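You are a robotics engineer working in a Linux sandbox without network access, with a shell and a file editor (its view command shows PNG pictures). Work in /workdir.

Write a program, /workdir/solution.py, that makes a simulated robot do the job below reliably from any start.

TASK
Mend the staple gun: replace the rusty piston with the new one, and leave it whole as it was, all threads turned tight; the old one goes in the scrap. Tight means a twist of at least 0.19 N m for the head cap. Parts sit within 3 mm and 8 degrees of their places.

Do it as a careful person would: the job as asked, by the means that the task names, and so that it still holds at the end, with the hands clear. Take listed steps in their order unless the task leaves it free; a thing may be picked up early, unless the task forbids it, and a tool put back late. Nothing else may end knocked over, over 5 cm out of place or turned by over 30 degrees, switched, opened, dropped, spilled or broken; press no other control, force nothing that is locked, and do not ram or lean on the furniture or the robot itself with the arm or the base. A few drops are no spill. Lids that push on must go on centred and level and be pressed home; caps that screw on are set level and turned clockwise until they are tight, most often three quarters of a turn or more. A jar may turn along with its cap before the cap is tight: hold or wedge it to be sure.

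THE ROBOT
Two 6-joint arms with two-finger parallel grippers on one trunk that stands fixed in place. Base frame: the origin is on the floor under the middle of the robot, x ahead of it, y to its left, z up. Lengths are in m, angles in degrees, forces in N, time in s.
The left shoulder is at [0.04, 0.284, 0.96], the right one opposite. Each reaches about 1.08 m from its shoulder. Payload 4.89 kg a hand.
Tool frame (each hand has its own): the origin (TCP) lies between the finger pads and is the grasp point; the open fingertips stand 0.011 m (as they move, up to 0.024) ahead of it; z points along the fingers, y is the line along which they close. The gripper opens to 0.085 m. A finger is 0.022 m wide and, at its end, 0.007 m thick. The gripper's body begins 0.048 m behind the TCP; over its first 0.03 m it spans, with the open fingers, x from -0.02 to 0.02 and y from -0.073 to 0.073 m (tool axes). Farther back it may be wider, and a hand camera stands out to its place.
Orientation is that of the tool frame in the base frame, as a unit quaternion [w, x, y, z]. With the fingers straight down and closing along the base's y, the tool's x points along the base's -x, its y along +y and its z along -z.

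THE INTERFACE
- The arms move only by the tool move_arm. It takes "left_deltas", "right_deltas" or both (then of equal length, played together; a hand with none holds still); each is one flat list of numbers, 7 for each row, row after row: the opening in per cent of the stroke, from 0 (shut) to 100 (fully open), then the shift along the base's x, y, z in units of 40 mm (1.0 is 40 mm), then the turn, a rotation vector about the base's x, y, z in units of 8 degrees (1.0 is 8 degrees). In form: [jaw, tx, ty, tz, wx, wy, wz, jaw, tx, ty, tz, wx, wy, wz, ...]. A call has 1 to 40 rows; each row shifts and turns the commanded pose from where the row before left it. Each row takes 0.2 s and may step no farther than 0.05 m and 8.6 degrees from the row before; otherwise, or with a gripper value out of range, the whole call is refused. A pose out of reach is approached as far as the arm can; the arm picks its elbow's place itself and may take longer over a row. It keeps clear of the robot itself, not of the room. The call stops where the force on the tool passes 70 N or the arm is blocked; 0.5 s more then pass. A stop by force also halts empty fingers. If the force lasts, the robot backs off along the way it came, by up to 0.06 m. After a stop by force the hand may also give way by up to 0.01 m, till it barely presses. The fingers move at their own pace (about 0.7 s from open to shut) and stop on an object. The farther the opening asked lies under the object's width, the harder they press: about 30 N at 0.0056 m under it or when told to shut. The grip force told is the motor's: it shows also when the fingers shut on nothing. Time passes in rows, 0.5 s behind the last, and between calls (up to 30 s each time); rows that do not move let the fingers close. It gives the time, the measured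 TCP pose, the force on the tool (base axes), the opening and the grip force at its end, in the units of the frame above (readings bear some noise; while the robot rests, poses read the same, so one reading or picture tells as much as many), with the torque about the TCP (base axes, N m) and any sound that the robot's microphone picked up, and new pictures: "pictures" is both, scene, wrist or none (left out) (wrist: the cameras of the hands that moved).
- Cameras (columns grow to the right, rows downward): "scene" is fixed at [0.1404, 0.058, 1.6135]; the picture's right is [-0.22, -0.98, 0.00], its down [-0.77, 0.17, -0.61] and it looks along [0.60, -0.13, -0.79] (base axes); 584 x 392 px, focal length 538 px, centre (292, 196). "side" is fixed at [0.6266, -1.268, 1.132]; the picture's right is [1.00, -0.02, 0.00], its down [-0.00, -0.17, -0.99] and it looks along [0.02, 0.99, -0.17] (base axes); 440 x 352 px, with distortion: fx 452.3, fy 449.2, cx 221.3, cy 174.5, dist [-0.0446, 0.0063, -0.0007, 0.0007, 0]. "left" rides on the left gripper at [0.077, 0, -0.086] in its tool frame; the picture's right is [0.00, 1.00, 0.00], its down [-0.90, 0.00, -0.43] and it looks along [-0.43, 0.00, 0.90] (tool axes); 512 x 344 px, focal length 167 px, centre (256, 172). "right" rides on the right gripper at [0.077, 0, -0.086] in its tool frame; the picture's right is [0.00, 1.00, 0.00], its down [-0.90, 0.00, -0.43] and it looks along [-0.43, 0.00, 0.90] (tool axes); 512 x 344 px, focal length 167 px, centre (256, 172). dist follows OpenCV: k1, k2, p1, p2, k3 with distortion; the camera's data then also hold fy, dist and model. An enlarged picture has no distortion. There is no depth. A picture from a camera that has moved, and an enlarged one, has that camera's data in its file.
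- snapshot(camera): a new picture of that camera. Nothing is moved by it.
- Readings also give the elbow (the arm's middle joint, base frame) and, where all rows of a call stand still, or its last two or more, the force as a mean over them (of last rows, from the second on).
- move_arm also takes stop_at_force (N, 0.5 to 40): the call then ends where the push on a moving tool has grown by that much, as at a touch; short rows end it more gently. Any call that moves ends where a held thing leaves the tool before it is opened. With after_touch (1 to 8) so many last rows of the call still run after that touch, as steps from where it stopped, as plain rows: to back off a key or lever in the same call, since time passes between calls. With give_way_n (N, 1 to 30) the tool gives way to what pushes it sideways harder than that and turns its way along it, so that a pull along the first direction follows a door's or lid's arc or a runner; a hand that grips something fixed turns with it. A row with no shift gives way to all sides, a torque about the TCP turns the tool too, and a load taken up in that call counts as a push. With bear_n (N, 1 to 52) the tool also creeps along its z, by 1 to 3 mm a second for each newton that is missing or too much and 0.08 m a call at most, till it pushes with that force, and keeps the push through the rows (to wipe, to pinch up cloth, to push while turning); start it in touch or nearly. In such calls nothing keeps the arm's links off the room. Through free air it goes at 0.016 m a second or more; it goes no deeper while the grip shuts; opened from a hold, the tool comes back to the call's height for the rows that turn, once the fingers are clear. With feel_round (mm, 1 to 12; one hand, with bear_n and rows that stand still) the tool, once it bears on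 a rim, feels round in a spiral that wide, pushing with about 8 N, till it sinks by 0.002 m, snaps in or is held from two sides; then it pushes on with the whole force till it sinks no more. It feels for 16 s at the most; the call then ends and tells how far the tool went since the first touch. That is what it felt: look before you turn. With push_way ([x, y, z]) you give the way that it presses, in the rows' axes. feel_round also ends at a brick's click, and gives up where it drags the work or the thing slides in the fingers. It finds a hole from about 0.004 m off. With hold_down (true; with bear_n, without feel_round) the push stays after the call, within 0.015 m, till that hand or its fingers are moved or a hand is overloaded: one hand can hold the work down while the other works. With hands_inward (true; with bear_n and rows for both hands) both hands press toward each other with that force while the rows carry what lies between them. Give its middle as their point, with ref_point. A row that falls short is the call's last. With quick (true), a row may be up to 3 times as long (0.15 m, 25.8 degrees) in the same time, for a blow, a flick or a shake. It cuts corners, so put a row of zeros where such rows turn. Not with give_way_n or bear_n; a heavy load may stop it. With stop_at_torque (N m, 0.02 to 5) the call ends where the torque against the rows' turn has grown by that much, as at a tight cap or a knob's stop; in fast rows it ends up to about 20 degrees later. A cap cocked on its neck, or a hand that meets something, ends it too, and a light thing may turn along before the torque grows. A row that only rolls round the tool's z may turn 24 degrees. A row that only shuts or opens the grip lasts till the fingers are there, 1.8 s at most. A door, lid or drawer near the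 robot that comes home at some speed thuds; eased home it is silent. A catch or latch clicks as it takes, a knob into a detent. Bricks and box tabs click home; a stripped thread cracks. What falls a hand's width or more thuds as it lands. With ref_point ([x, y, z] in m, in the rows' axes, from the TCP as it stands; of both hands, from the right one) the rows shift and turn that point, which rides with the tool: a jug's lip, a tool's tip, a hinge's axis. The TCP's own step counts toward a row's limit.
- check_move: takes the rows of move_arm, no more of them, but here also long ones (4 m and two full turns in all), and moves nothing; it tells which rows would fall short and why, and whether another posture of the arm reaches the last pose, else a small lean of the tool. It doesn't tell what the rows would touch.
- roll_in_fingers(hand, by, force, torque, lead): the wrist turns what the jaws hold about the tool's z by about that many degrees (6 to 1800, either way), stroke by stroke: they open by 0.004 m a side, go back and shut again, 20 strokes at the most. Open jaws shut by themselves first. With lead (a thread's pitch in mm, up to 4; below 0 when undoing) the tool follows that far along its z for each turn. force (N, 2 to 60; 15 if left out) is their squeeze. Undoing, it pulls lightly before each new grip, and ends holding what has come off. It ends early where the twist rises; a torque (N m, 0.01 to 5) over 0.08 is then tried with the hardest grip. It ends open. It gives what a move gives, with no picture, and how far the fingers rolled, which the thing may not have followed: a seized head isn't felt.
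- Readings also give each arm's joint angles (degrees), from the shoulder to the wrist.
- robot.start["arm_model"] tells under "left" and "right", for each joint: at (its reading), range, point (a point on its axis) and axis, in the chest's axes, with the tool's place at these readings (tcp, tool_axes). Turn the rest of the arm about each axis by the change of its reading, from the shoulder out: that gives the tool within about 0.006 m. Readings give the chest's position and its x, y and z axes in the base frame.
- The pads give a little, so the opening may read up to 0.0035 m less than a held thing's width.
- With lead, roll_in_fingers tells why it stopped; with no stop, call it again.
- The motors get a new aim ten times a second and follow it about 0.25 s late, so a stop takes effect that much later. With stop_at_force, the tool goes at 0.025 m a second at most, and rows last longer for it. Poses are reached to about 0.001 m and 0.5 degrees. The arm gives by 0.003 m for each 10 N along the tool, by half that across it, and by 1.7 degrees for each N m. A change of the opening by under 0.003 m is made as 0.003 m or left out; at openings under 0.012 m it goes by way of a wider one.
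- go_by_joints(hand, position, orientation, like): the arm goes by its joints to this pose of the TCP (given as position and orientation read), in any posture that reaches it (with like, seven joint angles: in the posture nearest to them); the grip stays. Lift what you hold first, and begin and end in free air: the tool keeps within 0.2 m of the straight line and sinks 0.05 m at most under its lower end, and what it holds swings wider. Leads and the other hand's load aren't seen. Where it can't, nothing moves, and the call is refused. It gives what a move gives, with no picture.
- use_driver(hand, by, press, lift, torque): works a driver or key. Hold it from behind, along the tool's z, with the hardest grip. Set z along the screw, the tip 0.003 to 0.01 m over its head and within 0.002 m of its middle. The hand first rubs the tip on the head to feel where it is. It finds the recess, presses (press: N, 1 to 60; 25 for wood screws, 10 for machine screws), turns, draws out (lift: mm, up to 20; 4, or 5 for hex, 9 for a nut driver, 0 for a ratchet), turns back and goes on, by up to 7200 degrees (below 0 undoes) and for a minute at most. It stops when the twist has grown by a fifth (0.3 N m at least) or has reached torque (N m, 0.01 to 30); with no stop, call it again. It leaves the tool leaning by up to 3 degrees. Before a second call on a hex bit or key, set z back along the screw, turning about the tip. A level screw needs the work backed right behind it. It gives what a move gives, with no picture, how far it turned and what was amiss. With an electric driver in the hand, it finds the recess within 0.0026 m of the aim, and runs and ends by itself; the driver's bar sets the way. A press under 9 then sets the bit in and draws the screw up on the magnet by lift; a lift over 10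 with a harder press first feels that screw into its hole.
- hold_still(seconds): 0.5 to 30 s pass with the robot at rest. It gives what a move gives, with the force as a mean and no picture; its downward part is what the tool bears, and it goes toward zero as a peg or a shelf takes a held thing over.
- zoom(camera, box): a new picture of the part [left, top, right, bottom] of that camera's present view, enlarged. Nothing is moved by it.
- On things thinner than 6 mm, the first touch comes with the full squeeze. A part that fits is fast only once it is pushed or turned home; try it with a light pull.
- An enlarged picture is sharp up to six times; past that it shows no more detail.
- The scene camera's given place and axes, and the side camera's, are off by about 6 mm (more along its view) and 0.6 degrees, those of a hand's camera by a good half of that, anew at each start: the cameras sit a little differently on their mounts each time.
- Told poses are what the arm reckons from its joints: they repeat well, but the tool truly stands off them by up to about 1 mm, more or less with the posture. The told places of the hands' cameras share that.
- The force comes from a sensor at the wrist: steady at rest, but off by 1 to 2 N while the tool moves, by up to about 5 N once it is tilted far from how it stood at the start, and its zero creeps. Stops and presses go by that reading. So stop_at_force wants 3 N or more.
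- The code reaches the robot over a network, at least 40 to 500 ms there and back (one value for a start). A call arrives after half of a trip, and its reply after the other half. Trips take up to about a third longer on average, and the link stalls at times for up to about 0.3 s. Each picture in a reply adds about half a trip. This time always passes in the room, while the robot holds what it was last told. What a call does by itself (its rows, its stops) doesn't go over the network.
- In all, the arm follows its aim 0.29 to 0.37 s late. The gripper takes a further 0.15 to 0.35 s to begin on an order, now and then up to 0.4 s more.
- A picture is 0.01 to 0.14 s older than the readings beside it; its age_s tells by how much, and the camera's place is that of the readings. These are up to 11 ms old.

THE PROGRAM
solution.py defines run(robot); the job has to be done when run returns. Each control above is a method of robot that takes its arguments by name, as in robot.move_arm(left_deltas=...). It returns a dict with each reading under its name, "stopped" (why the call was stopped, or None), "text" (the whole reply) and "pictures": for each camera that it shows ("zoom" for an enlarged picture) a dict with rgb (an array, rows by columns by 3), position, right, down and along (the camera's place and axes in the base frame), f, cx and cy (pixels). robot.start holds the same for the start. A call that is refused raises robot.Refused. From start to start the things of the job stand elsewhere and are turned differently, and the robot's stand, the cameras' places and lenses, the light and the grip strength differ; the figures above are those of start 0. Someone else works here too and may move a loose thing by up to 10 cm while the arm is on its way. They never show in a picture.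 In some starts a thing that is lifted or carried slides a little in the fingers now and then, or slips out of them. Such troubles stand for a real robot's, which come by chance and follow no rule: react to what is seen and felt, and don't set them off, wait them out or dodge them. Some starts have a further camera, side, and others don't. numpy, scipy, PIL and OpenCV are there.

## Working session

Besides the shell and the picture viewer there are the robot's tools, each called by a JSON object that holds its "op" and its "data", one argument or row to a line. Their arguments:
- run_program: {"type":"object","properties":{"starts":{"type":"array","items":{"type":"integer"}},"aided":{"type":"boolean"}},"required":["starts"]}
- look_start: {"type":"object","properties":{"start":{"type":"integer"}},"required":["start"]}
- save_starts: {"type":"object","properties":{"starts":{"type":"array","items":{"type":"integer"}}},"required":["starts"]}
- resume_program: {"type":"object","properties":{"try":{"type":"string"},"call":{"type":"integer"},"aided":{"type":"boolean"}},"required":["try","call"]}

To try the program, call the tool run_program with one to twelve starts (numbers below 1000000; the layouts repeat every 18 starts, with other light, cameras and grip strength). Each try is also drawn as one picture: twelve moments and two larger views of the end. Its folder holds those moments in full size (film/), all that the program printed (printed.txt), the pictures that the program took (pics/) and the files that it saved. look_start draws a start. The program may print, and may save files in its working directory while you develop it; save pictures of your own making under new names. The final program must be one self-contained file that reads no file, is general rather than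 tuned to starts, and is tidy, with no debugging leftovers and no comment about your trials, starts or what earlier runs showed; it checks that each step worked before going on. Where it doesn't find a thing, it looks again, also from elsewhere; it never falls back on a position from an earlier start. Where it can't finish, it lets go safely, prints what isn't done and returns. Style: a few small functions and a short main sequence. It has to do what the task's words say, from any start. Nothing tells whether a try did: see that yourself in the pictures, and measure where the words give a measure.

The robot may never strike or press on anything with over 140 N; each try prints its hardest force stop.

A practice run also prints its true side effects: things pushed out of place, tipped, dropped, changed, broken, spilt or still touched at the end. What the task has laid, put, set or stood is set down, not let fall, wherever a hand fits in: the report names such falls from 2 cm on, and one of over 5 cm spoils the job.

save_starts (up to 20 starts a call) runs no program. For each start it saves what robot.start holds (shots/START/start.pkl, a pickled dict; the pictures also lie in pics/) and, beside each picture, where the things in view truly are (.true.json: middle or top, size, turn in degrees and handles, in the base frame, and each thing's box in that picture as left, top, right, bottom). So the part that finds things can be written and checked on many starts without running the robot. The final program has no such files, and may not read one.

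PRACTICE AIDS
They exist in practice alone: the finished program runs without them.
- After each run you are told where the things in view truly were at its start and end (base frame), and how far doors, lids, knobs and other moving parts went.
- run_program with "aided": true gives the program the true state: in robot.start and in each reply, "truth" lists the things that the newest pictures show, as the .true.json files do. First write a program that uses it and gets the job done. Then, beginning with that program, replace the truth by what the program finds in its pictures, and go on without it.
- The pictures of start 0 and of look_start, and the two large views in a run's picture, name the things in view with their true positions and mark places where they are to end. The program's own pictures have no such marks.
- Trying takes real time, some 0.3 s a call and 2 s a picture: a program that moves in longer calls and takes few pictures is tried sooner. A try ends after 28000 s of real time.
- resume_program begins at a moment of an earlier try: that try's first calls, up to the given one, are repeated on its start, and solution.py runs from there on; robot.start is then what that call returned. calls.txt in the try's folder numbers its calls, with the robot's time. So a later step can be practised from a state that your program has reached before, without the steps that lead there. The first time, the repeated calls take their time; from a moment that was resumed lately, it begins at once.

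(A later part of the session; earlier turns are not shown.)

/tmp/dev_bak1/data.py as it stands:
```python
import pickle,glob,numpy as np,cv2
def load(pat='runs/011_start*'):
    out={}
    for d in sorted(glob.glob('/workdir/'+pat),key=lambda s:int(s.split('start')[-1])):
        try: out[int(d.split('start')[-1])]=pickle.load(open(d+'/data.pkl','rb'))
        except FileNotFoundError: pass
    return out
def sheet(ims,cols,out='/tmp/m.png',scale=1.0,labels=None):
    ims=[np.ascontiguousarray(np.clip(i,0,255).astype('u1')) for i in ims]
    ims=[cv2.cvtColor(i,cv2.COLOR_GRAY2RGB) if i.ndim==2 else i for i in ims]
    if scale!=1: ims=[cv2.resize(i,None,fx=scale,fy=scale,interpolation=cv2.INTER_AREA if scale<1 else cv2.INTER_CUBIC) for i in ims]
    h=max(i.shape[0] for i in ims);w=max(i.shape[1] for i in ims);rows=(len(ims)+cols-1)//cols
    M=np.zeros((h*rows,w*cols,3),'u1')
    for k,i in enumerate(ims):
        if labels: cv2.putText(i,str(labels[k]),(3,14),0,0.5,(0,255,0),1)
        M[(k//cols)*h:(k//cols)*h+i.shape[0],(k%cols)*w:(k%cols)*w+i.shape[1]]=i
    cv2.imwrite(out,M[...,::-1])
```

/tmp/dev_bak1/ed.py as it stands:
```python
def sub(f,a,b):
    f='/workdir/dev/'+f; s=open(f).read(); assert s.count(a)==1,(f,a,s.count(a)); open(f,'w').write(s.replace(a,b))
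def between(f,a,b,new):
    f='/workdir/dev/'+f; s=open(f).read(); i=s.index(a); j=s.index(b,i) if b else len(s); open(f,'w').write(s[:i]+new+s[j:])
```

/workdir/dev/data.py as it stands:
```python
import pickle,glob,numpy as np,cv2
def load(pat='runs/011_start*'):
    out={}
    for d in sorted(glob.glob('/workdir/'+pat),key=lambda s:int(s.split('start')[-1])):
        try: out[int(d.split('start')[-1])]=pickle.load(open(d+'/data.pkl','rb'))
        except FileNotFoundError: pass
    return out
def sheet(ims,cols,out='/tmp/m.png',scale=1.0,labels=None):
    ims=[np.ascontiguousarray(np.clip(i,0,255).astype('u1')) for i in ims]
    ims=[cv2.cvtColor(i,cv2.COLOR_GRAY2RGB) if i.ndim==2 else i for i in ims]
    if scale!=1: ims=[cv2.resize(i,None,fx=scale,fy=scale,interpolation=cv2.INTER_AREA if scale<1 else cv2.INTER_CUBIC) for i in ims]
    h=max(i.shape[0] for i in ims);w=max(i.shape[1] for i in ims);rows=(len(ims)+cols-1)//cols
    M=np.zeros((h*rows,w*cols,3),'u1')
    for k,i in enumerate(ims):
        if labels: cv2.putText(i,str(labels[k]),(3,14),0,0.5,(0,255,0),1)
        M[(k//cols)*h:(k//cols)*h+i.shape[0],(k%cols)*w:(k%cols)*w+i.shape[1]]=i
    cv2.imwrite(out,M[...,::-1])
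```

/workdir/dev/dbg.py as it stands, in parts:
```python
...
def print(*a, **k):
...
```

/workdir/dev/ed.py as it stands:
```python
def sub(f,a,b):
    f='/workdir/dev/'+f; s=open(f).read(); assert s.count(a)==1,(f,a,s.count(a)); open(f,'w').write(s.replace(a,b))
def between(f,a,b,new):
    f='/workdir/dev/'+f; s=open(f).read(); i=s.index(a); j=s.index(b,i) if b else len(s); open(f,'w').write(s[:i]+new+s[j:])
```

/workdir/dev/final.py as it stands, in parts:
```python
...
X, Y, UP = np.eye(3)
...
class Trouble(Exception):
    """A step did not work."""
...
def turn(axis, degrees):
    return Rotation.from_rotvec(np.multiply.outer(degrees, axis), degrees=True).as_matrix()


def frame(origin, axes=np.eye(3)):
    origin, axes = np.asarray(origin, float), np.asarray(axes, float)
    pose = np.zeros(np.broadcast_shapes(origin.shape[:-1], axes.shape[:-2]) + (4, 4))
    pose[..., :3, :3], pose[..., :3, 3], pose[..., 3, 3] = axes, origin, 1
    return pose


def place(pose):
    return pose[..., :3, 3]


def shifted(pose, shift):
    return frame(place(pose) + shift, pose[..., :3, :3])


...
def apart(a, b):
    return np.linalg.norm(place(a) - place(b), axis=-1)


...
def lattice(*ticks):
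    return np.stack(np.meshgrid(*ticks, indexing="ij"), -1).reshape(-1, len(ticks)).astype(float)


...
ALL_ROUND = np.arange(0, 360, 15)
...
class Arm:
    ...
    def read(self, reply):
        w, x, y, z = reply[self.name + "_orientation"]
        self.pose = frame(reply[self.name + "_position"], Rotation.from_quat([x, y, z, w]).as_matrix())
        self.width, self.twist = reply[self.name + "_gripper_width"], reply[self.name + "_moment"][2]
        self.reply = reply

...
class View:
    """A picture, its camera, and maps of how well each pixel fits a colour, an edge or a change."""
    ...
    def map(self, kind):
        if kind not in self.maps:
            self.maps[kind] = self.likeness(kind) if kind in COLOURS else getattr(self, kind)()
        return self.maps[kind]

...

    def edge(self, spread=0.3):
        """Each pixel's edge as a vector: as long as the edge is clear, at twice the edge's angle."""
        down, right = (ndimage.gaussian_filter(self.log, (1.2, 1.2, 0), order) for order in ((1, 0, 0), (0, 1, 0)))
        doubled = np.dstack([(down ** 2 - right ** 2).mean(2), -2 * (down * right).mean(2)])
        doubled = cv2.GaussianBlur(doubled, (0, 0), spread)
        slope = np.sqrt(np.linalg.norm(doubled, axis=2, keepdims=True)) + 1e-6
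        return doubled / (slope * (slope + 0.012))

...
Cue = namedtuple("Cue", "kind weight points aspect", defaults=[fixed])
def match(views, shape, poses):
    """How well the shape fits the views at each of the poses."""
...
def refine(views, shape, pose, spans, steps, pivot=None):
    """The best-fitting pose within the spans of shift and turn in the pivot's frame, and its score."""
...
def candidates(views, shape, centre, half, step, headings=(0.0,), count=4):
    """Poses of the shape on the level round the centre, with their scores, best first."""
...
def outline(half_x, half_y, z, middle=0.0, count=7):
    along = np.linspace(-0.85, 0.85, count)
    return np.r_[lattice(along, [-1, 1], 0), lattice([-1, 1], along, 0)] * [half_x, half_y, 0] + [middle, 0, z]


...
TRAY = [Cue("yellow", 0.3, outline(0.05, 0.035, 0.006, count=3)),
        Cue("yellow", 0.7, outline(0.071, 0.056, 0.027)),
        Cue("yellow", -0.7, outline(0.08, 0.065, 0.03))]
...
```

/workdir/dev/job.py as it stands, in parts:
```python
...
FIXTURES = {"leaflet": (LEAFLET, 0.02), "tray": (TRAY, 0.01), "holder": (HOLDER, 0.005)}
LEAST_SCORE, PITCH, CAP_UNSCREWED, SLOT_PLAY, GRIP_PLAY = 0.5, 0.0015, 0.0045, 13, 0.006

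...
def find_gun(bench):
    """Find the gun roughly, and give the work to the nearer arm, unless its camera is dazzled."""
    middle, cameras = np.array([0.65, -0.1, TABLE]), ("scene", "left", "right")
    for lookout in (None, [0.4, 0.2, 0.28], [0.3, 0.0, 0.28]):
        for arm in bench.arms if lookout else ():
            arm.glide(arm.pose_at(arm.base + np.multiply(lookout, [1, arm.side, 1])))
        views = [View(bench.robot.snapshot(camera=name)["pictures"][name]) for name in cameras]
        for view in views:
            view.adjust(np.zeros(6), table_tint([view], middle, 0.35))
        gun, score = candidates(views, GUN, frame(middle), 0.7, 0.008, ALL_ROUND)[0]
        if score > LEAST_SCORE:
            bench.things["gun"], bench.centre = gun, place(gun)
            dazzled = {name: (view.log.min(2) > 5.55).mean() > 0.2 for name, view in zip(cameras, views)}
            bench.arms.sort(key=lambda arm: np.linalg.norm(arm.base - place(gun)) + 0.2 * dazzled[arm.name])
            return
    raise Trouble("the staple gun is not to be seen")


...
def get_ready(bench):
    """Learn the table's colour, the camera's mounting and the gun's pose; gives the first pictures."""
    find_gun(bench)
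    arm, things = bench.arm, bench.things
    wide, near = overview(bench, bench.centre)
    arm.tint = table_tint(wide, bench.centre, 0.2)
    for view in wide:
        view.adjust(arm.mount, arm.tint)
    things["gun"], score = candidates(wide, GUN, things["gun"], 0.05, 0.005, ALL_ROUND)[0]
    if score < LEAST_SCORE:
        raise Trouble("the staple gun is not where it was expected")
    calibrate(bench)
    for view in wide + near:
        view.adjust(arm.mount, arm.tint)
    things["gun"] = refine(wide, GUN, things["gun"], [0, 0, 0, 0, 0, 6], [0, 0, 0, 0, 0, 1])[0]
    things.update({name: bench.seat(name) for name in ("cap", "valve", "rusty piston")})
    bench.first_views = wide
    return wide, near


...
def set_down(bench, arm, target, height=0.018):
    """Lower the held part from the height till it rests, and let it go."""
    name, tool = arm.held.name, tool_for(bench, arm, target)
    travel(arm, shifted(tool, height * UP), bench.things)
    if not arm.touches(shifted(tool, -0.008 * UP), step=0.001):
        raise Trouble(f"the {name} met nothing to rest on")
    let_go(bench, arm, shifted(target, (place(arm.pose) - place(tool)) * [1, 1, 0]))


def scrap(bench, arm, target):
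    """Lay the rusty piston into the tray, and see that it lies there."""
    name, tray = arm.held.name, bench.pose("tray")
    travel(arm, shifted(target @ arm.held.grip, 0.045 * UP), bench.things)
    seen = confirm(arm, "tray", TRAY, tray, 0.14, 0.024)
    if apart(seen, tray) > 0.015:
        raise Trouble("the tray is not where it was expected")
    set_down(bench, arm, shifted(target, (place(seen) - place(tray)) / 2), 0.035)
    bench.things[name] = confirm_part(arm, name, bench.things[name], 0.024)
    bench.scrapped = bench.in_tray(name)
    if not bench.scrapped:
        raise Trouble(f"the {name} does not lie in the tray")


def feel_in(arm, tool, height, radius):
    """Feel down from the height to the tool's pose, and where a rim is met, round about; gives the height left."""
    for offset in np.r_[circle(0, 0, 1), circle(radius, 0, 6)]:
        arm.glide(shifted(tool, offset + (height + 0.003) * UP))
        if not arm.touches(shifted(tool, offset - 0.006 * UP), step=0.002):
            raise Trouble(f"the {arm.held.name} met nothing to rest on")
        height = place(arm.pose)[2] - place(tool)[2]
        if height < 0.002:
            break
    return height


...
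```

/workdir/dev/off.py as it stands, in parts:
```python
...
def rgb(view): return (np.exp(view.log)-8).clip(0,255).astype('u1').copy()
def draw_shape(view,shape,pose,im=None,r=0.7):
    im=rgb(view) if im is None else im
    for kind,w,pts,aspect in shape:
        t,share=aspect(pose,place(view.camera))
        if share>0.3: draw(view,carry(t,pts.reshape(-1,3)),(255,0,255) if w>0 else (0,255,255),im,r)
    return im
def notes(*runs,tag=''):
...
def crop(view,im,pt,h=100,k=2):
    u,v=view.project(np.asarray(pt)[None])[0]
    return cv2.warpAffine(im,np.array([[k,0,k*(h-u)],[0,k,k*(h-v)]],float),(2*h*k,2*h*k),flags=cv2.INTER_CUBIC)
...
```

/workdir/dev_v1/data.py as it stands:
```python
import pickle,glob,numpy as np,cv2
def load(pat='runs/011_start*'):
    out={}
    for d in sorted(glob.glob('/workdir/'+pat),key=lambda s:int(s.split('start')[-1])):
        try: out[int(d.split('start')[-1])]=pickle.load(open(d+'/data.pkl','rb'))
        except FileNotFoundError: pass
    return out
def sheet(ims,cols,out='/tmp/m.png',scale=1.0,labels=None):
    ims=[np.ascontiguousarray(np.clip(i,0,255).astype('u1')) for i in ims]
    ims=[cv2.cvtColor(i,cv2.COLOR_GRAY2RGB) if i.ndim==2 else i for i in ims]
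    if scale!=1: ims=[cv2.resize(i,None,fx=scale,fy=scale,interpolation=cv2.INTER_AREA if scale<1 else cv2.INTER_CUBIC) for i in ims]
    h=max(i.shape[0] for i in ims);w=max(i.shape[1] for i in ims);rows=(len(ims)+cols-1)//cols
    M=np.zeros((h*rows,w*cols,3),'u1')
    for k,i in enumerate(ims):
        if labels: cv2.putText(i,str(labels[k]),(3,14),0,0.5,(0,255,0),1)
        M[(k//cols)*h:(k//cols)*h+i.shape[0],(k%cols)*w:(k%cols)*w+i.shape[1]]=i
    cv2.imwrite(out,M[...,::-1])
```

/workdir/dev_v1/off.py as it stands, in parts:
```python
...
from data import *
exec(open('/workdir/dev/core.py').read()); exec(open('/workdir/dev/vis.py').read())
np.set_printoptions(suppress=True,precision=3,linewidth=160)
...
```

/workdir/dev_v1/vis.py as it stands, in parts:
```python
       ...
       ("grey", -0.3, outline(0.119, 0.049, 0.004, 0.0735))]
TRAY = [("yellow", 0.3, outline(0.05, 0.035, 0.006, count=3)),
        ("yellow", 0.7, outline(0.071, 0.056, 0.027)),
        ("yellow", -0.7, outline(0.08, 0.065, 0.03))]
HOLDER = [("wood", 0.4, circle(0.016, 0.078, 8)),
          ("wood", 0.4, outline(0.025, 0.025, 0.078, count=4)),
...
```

{"op": "run_program", "data": {
  "starts": [5412,5413,5414,5415,5416,5417,5425,5443,5420,5423,5426,5429],
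  "aided": true
}}

```text
start 5412: the program ran to its end; ended at 479 s after 193 calls; force stops 0; side effects: none; picture: runs/042_start5412/film.png
truly, at the start (base frame, m): new piston middle [0.595, -0.083, 0.75], turned 81.0 degrees; head cap middle [0.684, -0.037, 0.907], turned -45.0 degrees; scrap top [0.952, -0.319, 0.744], turned -48.0 degrees
truly, at the end (base frame, m): new piston middle [0.684, -0.037, 0.855], turned -45.0 degrees; head cap middle [0.684, -0.037, 0.907], turned 1.0 degrees; rusty piston middle [0.965, -0.321, 0.753], turned -69.0 degrees; scrap top [0.952, -0.319, 0.744], turned -48.0 degrees

start 5413: the program ran to its end; ended at 404 s after 191 calls; force stops 0; side effects: none; picture: runs/042_start5413/film.png
truly, at the start (base frame, m): new piston middle [0.687, 0.124, 0.753], turned 90.0 degrees; head cap middle [0.649, 0.069, 0.907], turned -45.0 degrees; scrap top [0.839, -0.17, 0.744], turned -49.0 degrees; piston holder middle [0.566, 0.25, 0.779], turned -39.0 degrees
truly, at the end (base frame, m): new piston middle [0.65, 0.07, 0.855], turned 134.0 degrees; head cap middle [0.649, 0.069, 0.907], turned 57.0 degrees; rusty piston middle [0.86, -0.183, 0.753], turned -132.0 degrees; scrap top [0.839, -0.17, 0.744], turned -49.0 degrees

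start 5414: the program ran to its end; ended at 515 s after 229 calls; force stops 0; side effects: none; picture: runs/042_start5414/film.png
truly, at the start (base frame, m): new piston middle [0.754, 0.11, 0.75], turned 71.0 degrees; head cap middle [0.72, -0.001, 0.907], turned -45.0 degrees; scrap top [0.952, -0.26, 0.744], turned -48.0 degrees; piston holder middle [0.597, 0.047, 0.779], turned -65.0 degrees
truly, at the end (base frame, m): new piston middle [0.72, -0.001, 0.855], turned 135.0 degrees; head cap middle [0.72, -0.001, 0.907], turned 84.0 degrees; rusty piston middle [0.966, -0.26, 0.754], turned 61.0 degrees; scrap top [0.952, -0.26, 0.744], turned -48.0 degrees
147 the cap is not where it was expected

start 5415: the program ran to its end; ended at 423 s after 202 calls; force stops 0; side effects: none; picture: runs/042_start5415/film.png
truly, at the start (base frame, m): new piston middle [0.5, 0.078, 0.75], turned 69.0 degrees; head cap middle [0.649, -0.001, 0.907], turned -45.0 degrees; scrap top [0.91, -0.157, 0.744], turned -54.0 degrees
truly, at the end (base frame, m): new piston middle [0.649, -0.001, 0.855], turned 134.0 degrees; head cap middle [0.649, -0.001, 0.907], turned 38.0 degrees; rusty piston middle [0.93, -0.145, 0.754], turned 22.0 degrees; scrap top [0.91, -0.157, 0.744], turned -54.0 degrees

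start 5416: the program ran to its end; ended at 400 s after 184 calls; force stops 0; side effects: none; picture: runs/042_start5416/film.png
truly, at the start (base frame, m): new piston middle [0.441, -0.192, 0.75], turned 86.0 degrees; head cap middle [0.458, -0.31, 0.907], turned -90.0 degrees; scrap top [0.494, -0.612, 0.744], turned -95.0 degrees; piston holder middle [0.507, -0.118, 0.779], turned -63.0 degrees; scrap tray middle [0.494, -0.612, 0.755], turned -95.0 degrees
truly, at the end (base frame, m): new piston middle [0.458, -0.31, 0.855], turned -91.0 degrees; head cap middle [0.458, -0.31, 0.907], turned 58.0 degrees; rusty piston middle [0.483, -0.602, 0.754], turned 7.0 degrees; scrap top [0.494, -0.612, 0.744], turned -95.0 degrees

start 5417: the program ran to its end; ended at 451 s after 189 calls; force stops 0; side effects: none; picture: runs/042_start5417/film.png
truly, at the start (base frame, m): new piston middle [0.332, -0.292, 0.75], turned -62.0 degrees; head cap middle [0.408, -0.41, 0.907], turned -90.0 degrees; scrap top [0.396, -0.71, 0.744], turned -94.0 degrees; scrap tray middle [0.396, -0.71, 0.755], turned -94.0 degrees
truly, at the end (base frame, m): new piston middle [0.408, -0.41, 0.855], turned 90.0 degrees; head cap middle [0.408, -0.41, 0.907], turned 42.0 degrees; rusty piston middle [0.409, -0.7, 0.754], turned 156.0 degrees; scrap top [0.396, -0.71, 0.744], turned -94.0 degrees

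start 5425: the program ran to its end; ended at 513 s after 232 calls; force stops 0; side effects: none; picture: runs/042_start5425/film.png
truly, at the start (base frame, m): new piston middle [0.508, 0.193, 0.75], turned -20.0 degrees; head cap middle [0.408, 0.19, 0.907], turned -90.0 degrees; scrap top [0.419, -0.198, 0.744], turned -65.0 degrees
truly, at the end (base frame, m): new piston middle [0.408, 0.19, 0.855], turned -90.0 degrees; head cap middle [0.408, 0.19, 0.907], turned 1.0 degrees; rusty piston middle [0.414, -0.207, 0.753], turned -42.0 degrees; scrap top [0.419, -0.198, 0.744], turned -65.0 degrees; brown swatch middle [0.373, -0.58, 0.756], turned -90.0 degrees
150 the cap slipped out of the fingers

start 5443: the program ran to its end; ended at 450 s after 188 calls; force stops 0; side effects: none; picture: runs/042_start5443/film.png
truly, at the start (base frame, m): new piston middle [0.508, 0.193, 0.75], turned -20.0 degrees; head cap middle [0.408, 0.19, 0.907], turned -90.0 degrees; scrap top [0.419, -0.198, 0.744], turned -65.0 degrees; leaflet middle [0.734, 0.148, 0.873], turned -99.0 degrees; piston holder middle [0.302, 0.246, 0.779], turned -89.0 degrees
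truly, at the end (base frame, m): new piston middle [0.408, 0.19, 0.855], turned -90.0 degrees; head cap middle [0.408, 0.19, 0.907], turned 6.0 degrees; rusty piston middle [0.41, -0.208, 0.753], turned -43.0 degrees; scrap top [0.419, -0.198, 0.744], turned -65.0 degrees; brown swatch middle [0.373, -0.58, 0.756], turned -90.0 degrees

start 5420: the program ran to its end; ended at 545 s after 243 calls; force stops 0; side effects: none; picture: runs/042_start5420/film.png
truly, at the start (base frame, m): new piston middle [0.67, 0.285, 0.75], turned 113.0 degrees; head cap middle [0.72, 0.14, 0.907], turned -45.0 degrees; scrap top [0.989, -0.082, 0.744], turned -45.0 degrees; piston holder middle [0.532, 0.201, 0.779], turned -83.0 degrees
truly, at the end (base frame, m): new piston middle [0.72, 0.14, 0.855], turned -45.0 degrees; head cap middle [0.72, 0.14, 0.907], turned 49.0 degrees; rusty piston middle [0.999, -0.084, 0.754], turned 70.0 degrees; scrap top [0.989, -0.082, 0.744], turned -45.0 degrees
108 the tray is not where it was expected

start 5423: the program ran to its end; ended at 433 s after 194 calls; force stops 0; side effects: none; picture: runs/042_start5423/film.png
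truly, at the start (base frame, m): new piston middle [0.454, 0.097, 0.75], turned 42.0 degrees; head cap middle [0.649, -0.001, 0.907], turned -45.0 degrees; scrap top [0.867, -0.255, 0.744], turned -43.0 degrees; piston holder middle [0.484, 0.128, 0.779], turned -15.0 degrees
truly, at the end (base frame, m): new piston middle [0.649, -0.001, 0.855], turned -46.0 degrees; head cap middle [0.649, -0.001, 0.907], turned 24.0 degrees; rusty piston middle [0.865, -0.236, 0.753], turned 56.0 degrees; scrap top [0.867, -0.255, 0.744], turned -43.0 degrees

start 5426: the program ran to its end; ended at 530 s after 237 calls; force stops 0; side effects: none; picture: runs/042_start5426/film.png
truly, at the start (base frame, m): new piston middle [0.719, -0.133, 0.75], turned 165.0 degrees; head cap middle [0.72, -0.001, 0.907], turned -45.0 degrees; scrap top [0.89, -0.257, 0.744], turned -68.0 degrees; piston holder middle [0.53, 0.075, 0.779], turned -73.0 degrees
truly, at the end (base frame, m): new piston middle [0.72, -0.001, 0.855], turned 134.0 degrees; head cap middle [0.72, -0.001, 0.907], turned 53.0 degrees; rusty piston middle [0.875, -0.25, 0.754], turned -168.0 degrees; scrap top [0.89, -0.257, 0.744], turned -68.0 degrees
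124 the new piston met nothing to rest on

start 5429: the program ran to its end; ended at 408 s after 193 calls; force stops 0; side effects: none; picture: runs/042_start5429/film.png
truly, at the start (base frame, m): new piston middle [0.573, -0.128, 0.75], turned 89.0 degrees; head cap middle [0.558, -0.31, 0.907], turned -90.0 degrees; scrap top [0.533, -0.663, 0.744], turned -120.0 degrees; scrap tray middle [0.533, -0.663, 0.755], turned -120.0 degrees; piston holder middle [0.466, -0.222, 0.779], turned -121.0 degrees
truly, at the end (base frame, m): new piston middle [0.558, -0.31, 0.855], turned -91.0 degrees; head cap middle [0.558, -0.31, 0.907], turned 53.0 degrees; rusty piston middle [0.534, -0.674, 0.754], turned 161.0 degrees; scrap top [0.533, -0.663, 0.744], turned -120.0 degrees
```

```bash
cd /workdir && f(){ awk -v a=$2 -v b=$3 '{n=$1; sub("#","",n); if(n+0>0) cur=n+0} cur>=a && cur<=b' runs/042_start$1/log.txt | cut -c1-150; echo; }; f 5414 146 147 | grep -v 'spring\|valve'; grep 'find_near cap\|plan cap' runs/042_start5414/log.txt | cut -c1-120; grep 'truth head cap' runs/042_start5414/log.txt | awk '{print $4,$5,$6}' | uniq | sed -n '8,22p' | tr '\n' ' '; echo; f 5420 107 108; grep 'confirm tray\|plan rusty' runs/042_start5420/log.txt | cut -c1-120; echo; f 5426 116 128; f 5425 147 151
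```

```text
  146 t340 r n10 j82 [0.6498 0.1686 0.8098] F [-0.4 -0.9  0.7] Mz 0.01 w 0.0699 g 0.0
     truth head cap [0.657, 0.225, 0.765] 91.0 0 [-34.1  45.6  44.7]
#147 confirm cap  scores [0.09]
#147 !!! Trouble: the cap is not where it was expected

#33 find_near cap True [ 0.7201 -0.0022  0.9076] tilt 0.0 scores [0.82 0.82 0.82]
#88 plan cap right table [0.6497 0.168  0.7656] tilt 0 lean 0 merit 0.066 ways 1 cpu 0
#163 find_near cap False [0.6498 0.1681 0.7656] tilt 0.0 scores [0.05 0.05 0.13 0.17 0.05 0.05]
#167 find_near cap False [ 0.7197 -0.002   0.9076] tilt 0.0 scores [0.23 0.33 0.42]
#171 find_near cap True [0.6578 0.2243 0.7656] tilt 0.0 scores [0.85 0.85 0.37 0.37 0.52 0.52]
[0.65, 0.168, 0.765] [0.657, 0.225, 0.765] [0.719, -0.002, 0.953] [0.72, -0.002, 0.95] [0.72, -0.002, 0.944] [0.72, -0.001, 0.912] [0.72, -0.001, 0.911] [0.72, -0.001, 0.909] [0.72, -0.001, 0.908] [0.72, -0.001, 0.907] 
  107 t242 l n22 j0 [ 0.9537 -0.0264  0.8189] F [-0.4 -1.   0.2] Mz 0.07 w 0.014 g 43.8
     truth rusty piston [0.993, -0.069, 0.8] 42.0 83 
#108 confirm tray [ 0.9881 -0.0845  0.7405] tilt 180.0 scores [0.71]
#108 !!! Trouble: the tray is not where it was expected

#102 plan rusty piston left tray [ 0.9722 -0.0488  0.7584] tilt 83 lean 52 merit -0.008 ways 30 cpu 5
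#108 confirm tray [ 0.9881 -0.0845  0.7405] tilt 180.0 scores [0.71]
#143 plan rusty piston left table [0.6573 0.0224 0.7544] tilt 83 lean 52 merit 0.062 ways 1 cpu 1
#224 plan rusty piston right tray [ 0.9689 -0.077   0.7584] tilt 83 lean 66 merit 0.011 ways 42 cpu 8
#233 confirm tray [ 0.9884 -0.0805  0.7405] tilt 180.0 scores [0.65]

#116 confirm new piston [0.5302 0.0742 0.8225] tilt 0.0 scores [0.83]
  117 t273 r n1 j35 [0.5308 0.0737 0.8831] F [-0.1  0.3  0.8] Mz 0.02 w 0.0296 g 0.0
  118 t276 r n8 j35 _force=6 [0.5311 0.0737 0.8534] F [-0.3 -0.1  0.6] Mz 0.01 w 0.0296 g 0.1
  119 t277 r n2 j0 [0.5312 0.0737 0.8534] F [ 0.  -0.5  0.8] Mz 0.02 w 0.0137 g 34.1
     truth new piston [0.53, 0.073, 0.793] -123.0 0 [ 1.4  0.4 60.4]
  120 t281 r n16 j0 [ 0.7207 -0.0019  1.0124] F [-0.4  0.1  0.3] Mz 0.01 w 0.0137 g 33.5
     truth new piston [0.72, -0.001, 0.95] 145.0 0 [ 1.4  0.  62.4]
#121 check_grip new piston [ 0.7204 -0.0016  0.9765] tilt 0.7 scores [1.22 1.25 0.17]
  122 t285 r n2 j0 [ 0.7204 -0.0016  1.0138] F [-1.   0.3 -0.4] Mz 0.01 w 0.0137 g 34.0
     truth new piston [0.719, -0.001, 0.951] 135.0 1 [ 1.1 -0.6 62.8]
  123 t286 r n1 j0 [ 0.7206 -0.0018  1.0081] F [-0.5  0.   0.6] Mz 0.02 w 0.0137 g 33.9
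     truth new piston [0.719, -0.001, 0.945] 135.0 1 [ 1.4 -0.6 63.1]
  124 t295 r n40 j0 _force=4.0 [ 0.7206 -0.0021  0.9178] F [0.1 1.4 4.4] Mz 0.04 w 0.0137 g 33.7
     truth new piston [0.72, -0.001, 0.855] 135.0 0 [ 1.   0.2 62.8]
#124 !!! Trouble: the new piston met nothing to rest on
  125 t300 r n21 j0 _force=15 [ 0.7201 -0.0022  1.017 ] F [ 0.  -0.1 -0.3] Mz -0.01 w 0.0137 g 33.4
     truth new piston [0.719, -0.001, 0.954] 135.0 0 [ 1.4 -0.  63. ]
  126 t303 r n12 j0 [ 0.7266 -0.1633  1.1701] F [-0.2  0.5 -0.6] Mz 0.01 w 0.0137 g 33.4
     truth new piston [0.725, -0.164, 1.107] -159.0 0 [ 1.3 -0.2 63.1]
     truth new piston [0.725, -0.163, 1.107] -159.0 0 

  147 t339 l n1 j82 [0.4581 0.3189 0.8049] F [ 0.2 -0.2  0.4] Mz 0.02 w 0.0703 g 0.0
  148 t342 l n8 j82 _force=6 [0.4583 0.3192 0.7754] F [ 0.1 -0.2  0.4] Mz 0.0 w 0.0703 g 0.1
  149 t343 l n2 j40 [0.4583 0.3192 0.7756] F [ 0.1 -0.3  0.9] Mz 0.01 w 0.0521 g 45.0
     truth head cap [0.458, 0.319, 0.765] 16.0 0 [ 0.3 -0.2 10.6]
  150 t345 l n10 j40 [0.4587 0.3194 0.9541] F [ 0.1 -0.4 -0.4] Mz 0.0 w 0.0343 g 0.1 stopped in row 5 (left hand): the held thing left the tool; the c
     truth head cap [0.459, 0.305, 0.765] 22.0 0 
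#150 !!! Trouble: the cap slipped out of the fingers
  151 t347 l n2 j54 [0.4588 0.3193 0.9541] F [ 0.  -0.3 -0.2] Mz 0.0 w 0.0465 g 0.1
```

```bash
cd /workdir && cat > /tmp/a.py <<'E'
exec(open('/workdir/dev/off.py').read())
N=notes('042_start5420')
ov=[n for n in N if n['tag'].startswith('overview')]
cal=[n for n in N if n['tag'].startswith('calibrate')][0]
for n in N:
    if n['tag'].startswith('confirm tray'): print(place(n['things']['tray']),np.degrees(np.arctan2(*n['things']['tray'][1::-1,0])))
V=[View(p,cal['mount'],cal['tint']) for p in ov[0]['pictures'][::2]]
tr=frame([0.989,-0.082,0.7405],turn(UP,-45)); c=candidates(V,TRAY,cal['things']['gun'],0.6,0.01,ALL_ROUND)
print([(place(x[0]),x[1]) for x in c[:2]],match(V,TRAY,tr[None]))
ims=[crop(v,rgb(v),place(tr),45,4) for v in V]+[crop(v,cv2.cvtColor((v.map('yellow')*255).astype('u1'),cv2.COLOR_GRAY2RGB),place(tr),45,4) for v in V]+[crop(v,draw_shape(v,TRAY,c[0][0],r=0.4),place(tr),45,4) for v in V]
sheet(ims,3)
E
python3 /tmp/a.py
```

```text
[ 0.9752 -0.0728  0.7405] -44.60278212493315
[ 0.9862 -0.0814  0.7405] -46.47062123458626
[(array([ 0.9759, -0.0718,  0.7405]), np.float32(0.4060191)), (array([ 1.0059, -0.1011,  0.7405]), np.float32(0.30116117))] [0.316]
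```

View /tmp/m.png

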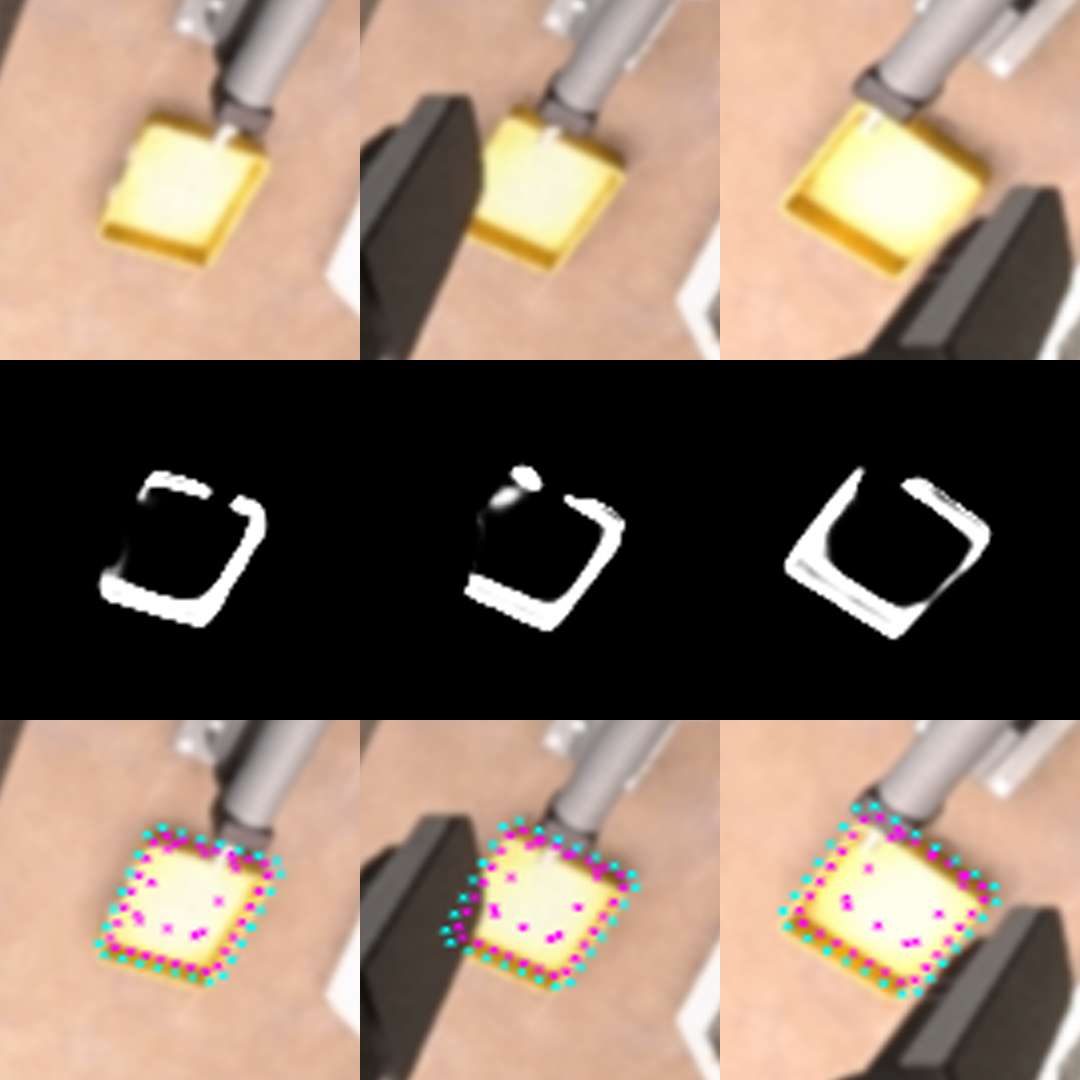

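```bash
cd /workdir && cat > /tmp/prep.py <<'E'
exec(open('/workdir/dev/off.py').read())
D={};T={}
for d in sorted(glob.glob('/workdir/runs/0[234]*_start*')): D[int(d.split('start')[-1])]=d
out=[]
for k,d in D.items():
    try: N=pickle.load(open(d+'/notes.pkl','rb'))
    except Exception: continue
    for n in N:
        t=n.get('truth',{}).get('scrap')
        if t and k%18 not in T: T[k%18]=frame([*t['top'][:2],0.74],turn(UP,t['yaw']))
    ov=[n for n in N if n['tag'].startswith('overview')]; cal=[n for n in N if n['tag'].startswith('calibrate')]
    if not ov or not cal or len(ov[0]['pictures'])!=6: continue
    c=[n for n in N if n['tag'].startswith('confirm tray') and n['pictures']]
    out.append(dict(k=k,wide=ov[0]['pictures'][::2],mount=cal[0]['mount'],tint=cal[0]['tint'],gun=cal[0]['things']['gun'],close=c[0]['pictures'][0] if c else None))
for o in out: o['tray']=T[o['k']%18]
pickle.dump(out,open('/tmp/tray.pkl','wb')); print(len(out),len(T))
E
python3 /tmp/prep.py; cat > /tmp/a.py <<'E'
exec(open('/workdir/dev/off.py').read())
from multiprocessing import Pool
O=pickle.load(open('/tmp/tray.pkl','rb'))
View.glowing=lambda s: np.maximum(s.map("yellow"), np.clip((s.log[...,1]-5.45)/0.08,0,1)*(s.light>0.2))
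def ell(hx,hy,z,s): return np.r_[lattice(np.linspace(-.85,.85,7)*hx,s*hy,z),lattice(s*hx,np.linspace(-.85,.85,7)*hy,z)]
S={'old':TRAY,
 'a':[Cue("yellow",0.4,outline(0.073,0.058,0.018)),Cue("glowing",0.7,outline(0.071,0.056,0.027)),Cue("glowing",-0.7,outline(0.08,0.065,0.03))],
 'b':[Cue("yellow",0.4,outline(0.073,0.058,0.018)),Cue("glowing",0.35,ell(0.071,0.056,0.03,-1),corner),Cue("glowing",-0.35,ell(0.081,0.066,0.03,-1),corner),Cue("glowing",0.35,ell(0.071,0.056,0.003,1),corner),Cue("glowing",-0.35,ell(0.081,0.066,0.0,1),corner)],
 'c':[Cue("yellow",0.4,outline(0.073,0.058,0.018)),Cue("glowing",0.35,ell(0.071,0.056,0.03,-1),corner),Cue("glowing",-0.35,ell(0.081,0.066,0.03,-1),corner),Cue("glowing",0.35,ell(0.071,0.056,0.012,1),corner),Cue("glowing",-0.35,ell(0.081,0.066,0.012,1),corner)],
}
def job(o):
    cv2.setNumThreads(1); out=[]
    V=[View(p,o['mount'],o['tint']) for p in o['wide']]; C=o['close'] and View(o['close'],o['mount'],o['tint'])
    for s in S.values():
        c=candidates(V,s,o['gun'],0.6,0.01,ALL_ROUND,8); p,sc=c[0]
        other=max([x[1] for x in c if apart(x[0],o['tray'])>0.1],default=0)
        e=[np.nan]*3
        if C:
            q,s2=refine([C],s,p,[.024,.024,0,0,0,0],[.003]*6); e=[s2,1000*np.linalg.norm((place(q)-place(o['tray']))[:2]),1000*np.linalg.norm((place(q)-place(p))[:2])]
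        out.append([sc,other,1000*np.linalg.norm((place(p)-place(o['tray']))[:2]),*e])
    return out
with Pool(2) as P: A=np.array(P.map(job,O))
np.set_printoptions(precision=2)
for i,k in enumerate(S): print(k,'score other err | score err diff\n',np.nanpercentile(A[:,i],[0,10,50,90,100],axis=0), [O[j]['k'] for j in np.argsort(-A[:,i,2])[:3]])
E
time python3 /tmp/a.py
```

```text
69 18
old score other err | score err diff
 [[ 0.41  0.    0.67  0.58  0.78  1.2 ]
 [ 0.66  0.    1.42  0.75  1.65  2.7 ]
 [ 0.78  0.    3.73  0.82  3.24  5.81]
 [ 0.84  0.22  7.76  0.86  5.29  9.5 ]
 [ 0.89  0.26 16.61  0.91 11.25 17.52]] [5420, 43, 5423]
a score other err | score err diff
 [[ 0.67  0.    0.66  0.37  0.33  0.12]
 [ 0.74  0.    1.51  0.79  1.89  2.51]
 [ 0.85  0.    3.2   0.9   3.53  4.68]
 [ 0.9   0.    5.42  0.93  5.12  7.9 ]
 [ 0.95  0.21  9.43  0.98  8.18 10.32]] [56, 13, 43]
b score other err | score err diff
 [[ 0.73  0.    0.38  0.31  1.61  0.58]
 [ 0.8   0.    1.37  0.64  2.41  2.59]
 [ 0.9   0.    2.84  0.72  4.74  5.51]
 [ 0.97  0.24  5.87  0.81  7.83  9.4 ]
 [ 1.02  0.31  9.34  0.94 10.79 10.64]] [56, 5415, 1011]
c score other err | score err diff
 [[ 0.76  0.    0.46  0.35  0.75  0.64]
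 [ 0.84  0.    0.96  0.68  1.96  1.78]
 [ 0.95  0.    2.79  0.79  4.17  4.22]
 [ 1.03  0.04  5.19  0.88  6.31  8.79]
 [ 1.05  0.27  7.9   0.93  9.31 10.82]] [5415, 43, 56]
real	1m40.641s
user	3m8.971s
sys	0m2.688s
```

```bash
cd /workdir && cat > /tmp/b.py <<'E'
exec(open('/tmp/a.py').read().split('def job')[0])
R=[]
for o in O:
    if not o['close']: continue
    C=View(o['close'],o['mount'],o['tint']); R.append((refine([C],S['a'],o['tray'],[.024,.024,0,0,0,0],[.003]*6)[1],o['k'],C))
R.sort(key=lambda r:r[0]); print([(round(float(r[0]),2),r[1]) for r in R[:5]])
sheet([rgb(r[2]) for r in R[:3]]+[r[2].map('glowing')*255 for r in R[:3]],3,scale=0.8)
E
python3 /tmp/b.py
```

```text
[(0.37, 14), (0.75, 40), (0.76, 1003), (0.79, 5413), (0.79, 44)]
```

View /tmp/m.png

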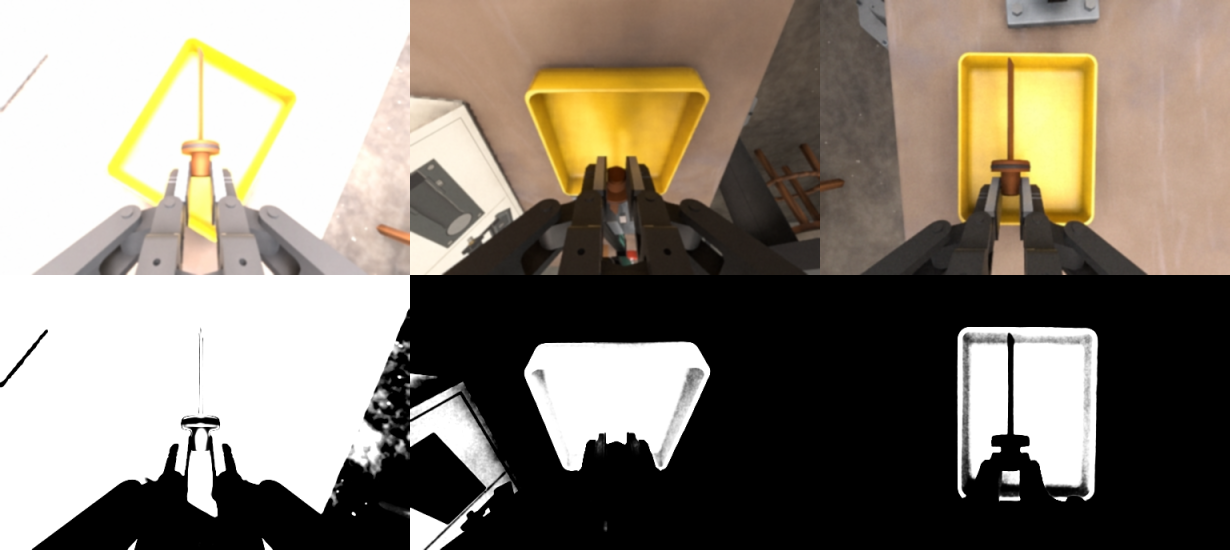

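```bash
cd /workdir && python3 - <<'E'
s=open('/tmp/a.py').read()
i=s.index("S={"); j=s.index("def job")
s=s[:i]+'''W,RIM,OUT=outline(0.073,0.058,0.018),outline(0.071,0.056,0.027),outline(0.08,0.065,0.03)
S={'d':[Cue("yellow",0.55,W),Cue("glowing",0.5,RIM),Cue("glowing",-0.4,OUT),Cue("yellow",-0.2,OUT)],
 'e':[Cue("yellow",0.7,W),Cue("glowing",0.4,RIM),Cue("glowing",-0.4,OUT)],
 'f':[Cue("yellow",0.7,outline(0.072,0.057,0.018)),Cue("glowing",0.5,RIM),Cue("glowing",-0.5,OUT)],
}
'''+s[j:]
open('/tmp/a2.py','w').write(s)
E
python3 /tmp/a2.py
```

```text
d score other err | score err diff
 [[ 0.64  0.    1.2   0.57  1.17  0.87]
 [ 0.72  0.    1.55  0.73  2.05  2.42]
 [ 0.82  0.    3.24  0.85  3.82  4.46]
 [ 0.87  0.    6.03  0.89  5.37  8.83]
 [ 0.91  0.23 10.1   0.93  7.71 10.83]] [13, 56, 5415]
e score other err | score err diff
 [[ 0.73  0.    0.66  0.59  0.83  1.11]
 [ 0.8   0.    1.57  0.8   2.23  2.25]
 [ 0.91  0.    3.54  0.88  4.63  4.51]
 [ 0.97  0.24  6.24  0.92  5.56  8.27]
 [ 1.    0.27 11.69  0.95  9.43 11.85]] [56, 13, 5415]
f score other err | score err diff
 [[ 0.79  0.    0.73  0.61  0.93  0.53]
 [ 0.86  0.    1.68  0.85  2.79  1.91]
 [ 0.98  0.    3.43  0.94  4.38  4.56]
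 [ 1.03  0.05  6.36  0.99  6.03  9.51]
 [ 1.08  0.28 10.59  1.02  9.01 13.07]] [56, 13, 5415]
```

```bash
cd /workdir && python3 - <<'E'
exec(open('/workdir/dev/ed.py').read())
between('vis.py' if 'TRAY = [' in open('/workdir/dev/vis.py').read() else 'shapes.py','TRAY = [','HOLDER = [','''TRAY = [Cue("yellow", 0.7, outline(0.072, 0.057, 0.018)),
        Cue("glowing", 0.5, outline(0.071, 0.056, 0.027)),
        Cue("glowing", -0.5, outline(0.08, 0.065, 0.03))]
''')
sub('vis.py','''    def edge(self, spread=0.3):''','''    def glowing(self):
        """Yellow, or so bright that its colour is washed out."""
        return np.maximum(self.map("yellow"), np.clip((self.log[..., 1] - 5.45) / 0.08, 0, 1) * (self.light > 0.2))

    def edge(self, spread=0.3):''')
sub('job.py','if apart(seen, tray) > 0.015:','if apart(seen, tray) > 0.018:')
sub('job.py','shifted(tool, offset - 0.006 * UP)','shifted(tool, offset - 0.01 * UP)')
sub('job.py','shifted(tool, -0.008 * UP), step=0.001)','shifted(tool, -0.012 * UP), step=0.001)')
E
./mk; python3 dev/lint.py | tail -1; cat > /tmp/b.py <<'E'
import glob,re,collections,numpy as np
S=collections.defaultdict(list)
for f in sorted(glob.glob('/workdir/runs/03[4-9]*/log.txt')+glob.glob('/workdir/runs/04*/log.txt')):
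    k=f.split('start')[1].split('/')[0]
    for l in open(f):
        m=re.match(r'#(\d+) (confirm|check_grip|find_near|calibrate) ([a-z ]*?) ?(True)? *\[.*tilt ([\d.]+) scores \[(.*)\]',l)
        if not m or 'False' in l: continue
        s=[float(x) for x in m[6].split()]
        v=min(s) if m[2]=='calibrate' else (s[-1] if 'piston' not in m[3] else max(s[-2:])) if m[2]=='check_grip' else max(s)
        S[m[2],m[3],'lying' if 45<float(m[5])<170 else ''].append((v,k+':'+m[1]))
for k,v in sorted(S.items()):
    v.sort(); print(*k,len(v),'med',v[len(v)//2][0],v[:3])
E
python3 /tmp/b.py
```

```text
Trouble [] OutOfReach [] NoRoom [] Arm [] View ['glowing', 'grain', 'ridge', 'change'] Bench [] [] 1477
calibrate   55 med 0.67 [(0.62, '1014:29'), (0.62, '1021:29'), (0.62, '236:29')]
check_grip cap  43 med 0.67 [(0.55, '1013:242'), (0.58, '1016:203'), (0.58, '77:139')]
check_grip new piston  129 med 1.31 [(0.88, '1001:263'), (0.89, '1029:210'), (0.98, '1029:174')]
check_grip rusty piston lying 31 med 1.5 [(1.22, '1012:99'), (1.26, '1018:232'), (1.34, '1023:142')]
check_grip spring  11 med 0.7 [(0.32, '1010:229'), (0.36, '1010:370'), (0.37, '1010:323')]
check_grip valve  48 med 0.83 [(0.73, '5429:126'), (0.74, '1015:160'), (0.76, '1002:206')]
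confirm cap  187 med 0.8 [(0.71, '1016:209'), (0.72, '1016:198'), (0.72, '5407:149')]
confirm cap lying 4 med 0.71 [(0.54, '1016:189'), (0.59, '1002:204'), (0.71, '1023:186')]
confirm holder  69 med 0.96 [(0.74, '204:307'), (0.77, '1033:190'), (0.83, '1021:85')]
confirm new piston  110 med 0.86 [(0.76, '1017:141'), (0.79, '1019:214'), (0.79, '1029:169')]
confirm new piston lying 101 med 0.84 [(0.61, '204:71'), (0.63, '1012:182'), (0.69, '204:282')]
confirm rusty piston  2 med 0.91 [(0.91, '1012:93'), (0.91, '5413:95')]
confirm rusty piston lying 49 med 0.85 [(0.67, '1010:152'), (0.72, '5420:238'), (0.74, '5413:105')]
confirm spring  71 med 0.81 [(0.7, '1002:199'), (0.72, '1002:201'), (0.73, '1024:213')]
confirm spring lying 2 med 0.7 [(0.66, '1010:188'), (0.7, '1002:179')]
confirm tray  51 med 0.81 [(0.6, '1002:178'), (0.62, '14:111'), (0.63, '14:142')]
confirm valve  151 med 0.88 [(0.82, '1002:212'), (0.82, '1016:175'), (0.82, '1017:169')]
confirm valve lying 3 med 0.8 [(0.58, '1020:210'), (0.8, '1020:266'), (0.9, '1020:257')]
find_near cap  140 med 0.84 [(0.73, '1002:33'), (0.74, '5407:33'), (0.75, '1002:33')]
find_near cap lying 4 med 0.75 [(0.67, '1030:102'), (0.68, '1002:108'), (0.75, '1016:111')]
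find_near new piston  35 med 0.84 [(0.51, '1001:467'), (0.77, '1017:127'), (0.77, '5420:143')]
find_near new piston lying 85 med 0.92 [(0.64, '204:68'), (0.74, '1012:179'), (0.81, '1001:68')]
find_near rusty piston  5 med 0.79 [(0.78, '1010:135'), (0.79, '1017:123'), (0.79, '1024:126')]
find_near rusty piston lying 5 med 0.78 [(0.73, '14:178'), (0.75, '14:147'), (0.78, '1032:131')]
find_near spring  52 med 0.84 [(0.59, '1001:343'), (0.64, '1001:609'), (0.64, '1001:685')]
find_near spring lying 3 med 0.7 [(0.66, '1002:120'), (0.7, '1024:122'), (0.77, '1010:131')]
find_near valve  48 med 0.89 [(0.83, '1002:112'), (0.84, '1002:116'), (0.84, '1002:254')]
find_near valve lying 13 med 0.86 [(0.66, '1020:199'), (0.83, '1020:246'), (0.84, '1013:152')]
```

```bash
cd /workdir && python3 - <<'E'
exec(open('/workdir/dev/ed.py').read())
sub('job.py','LEAST_SCORE, PITCH, CAP_UNSCREWED, SLOT_PLAY, GRIP_PLAY = 0.5, 0.0015, 0.0045, 13, 0.006','''LEAST_SCORE = 0.5
PITCH, CAP_UNSCREWED = 0.0015, 0.0045
SLOT_PLAY, GRIP_PLAY = 13, 0.006''')
sub('job.py','''        if score > LEAST_SCORE:
            cameras.append''','''        if score > 0.9 * LEAST_SCORE:
            cameras.append''')
sub('job.py','''    if score < LEAST_SCORE:
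        raise Trouble(f"the {name} is not to be seen in the fingers")''','''    if score < 0.8 * LEAST_SCORE:
        raise Trouble(f"the {name} is not to be seen in the fingers")''')
E
./mk; python3 dev/lint.py | tail -1
```

```text
Trouble [] OutOfReach [] NoRoom [] Arm [] View ['glowing', 'grain', 'ridge', 'change'] Bench [] [] 1479
```

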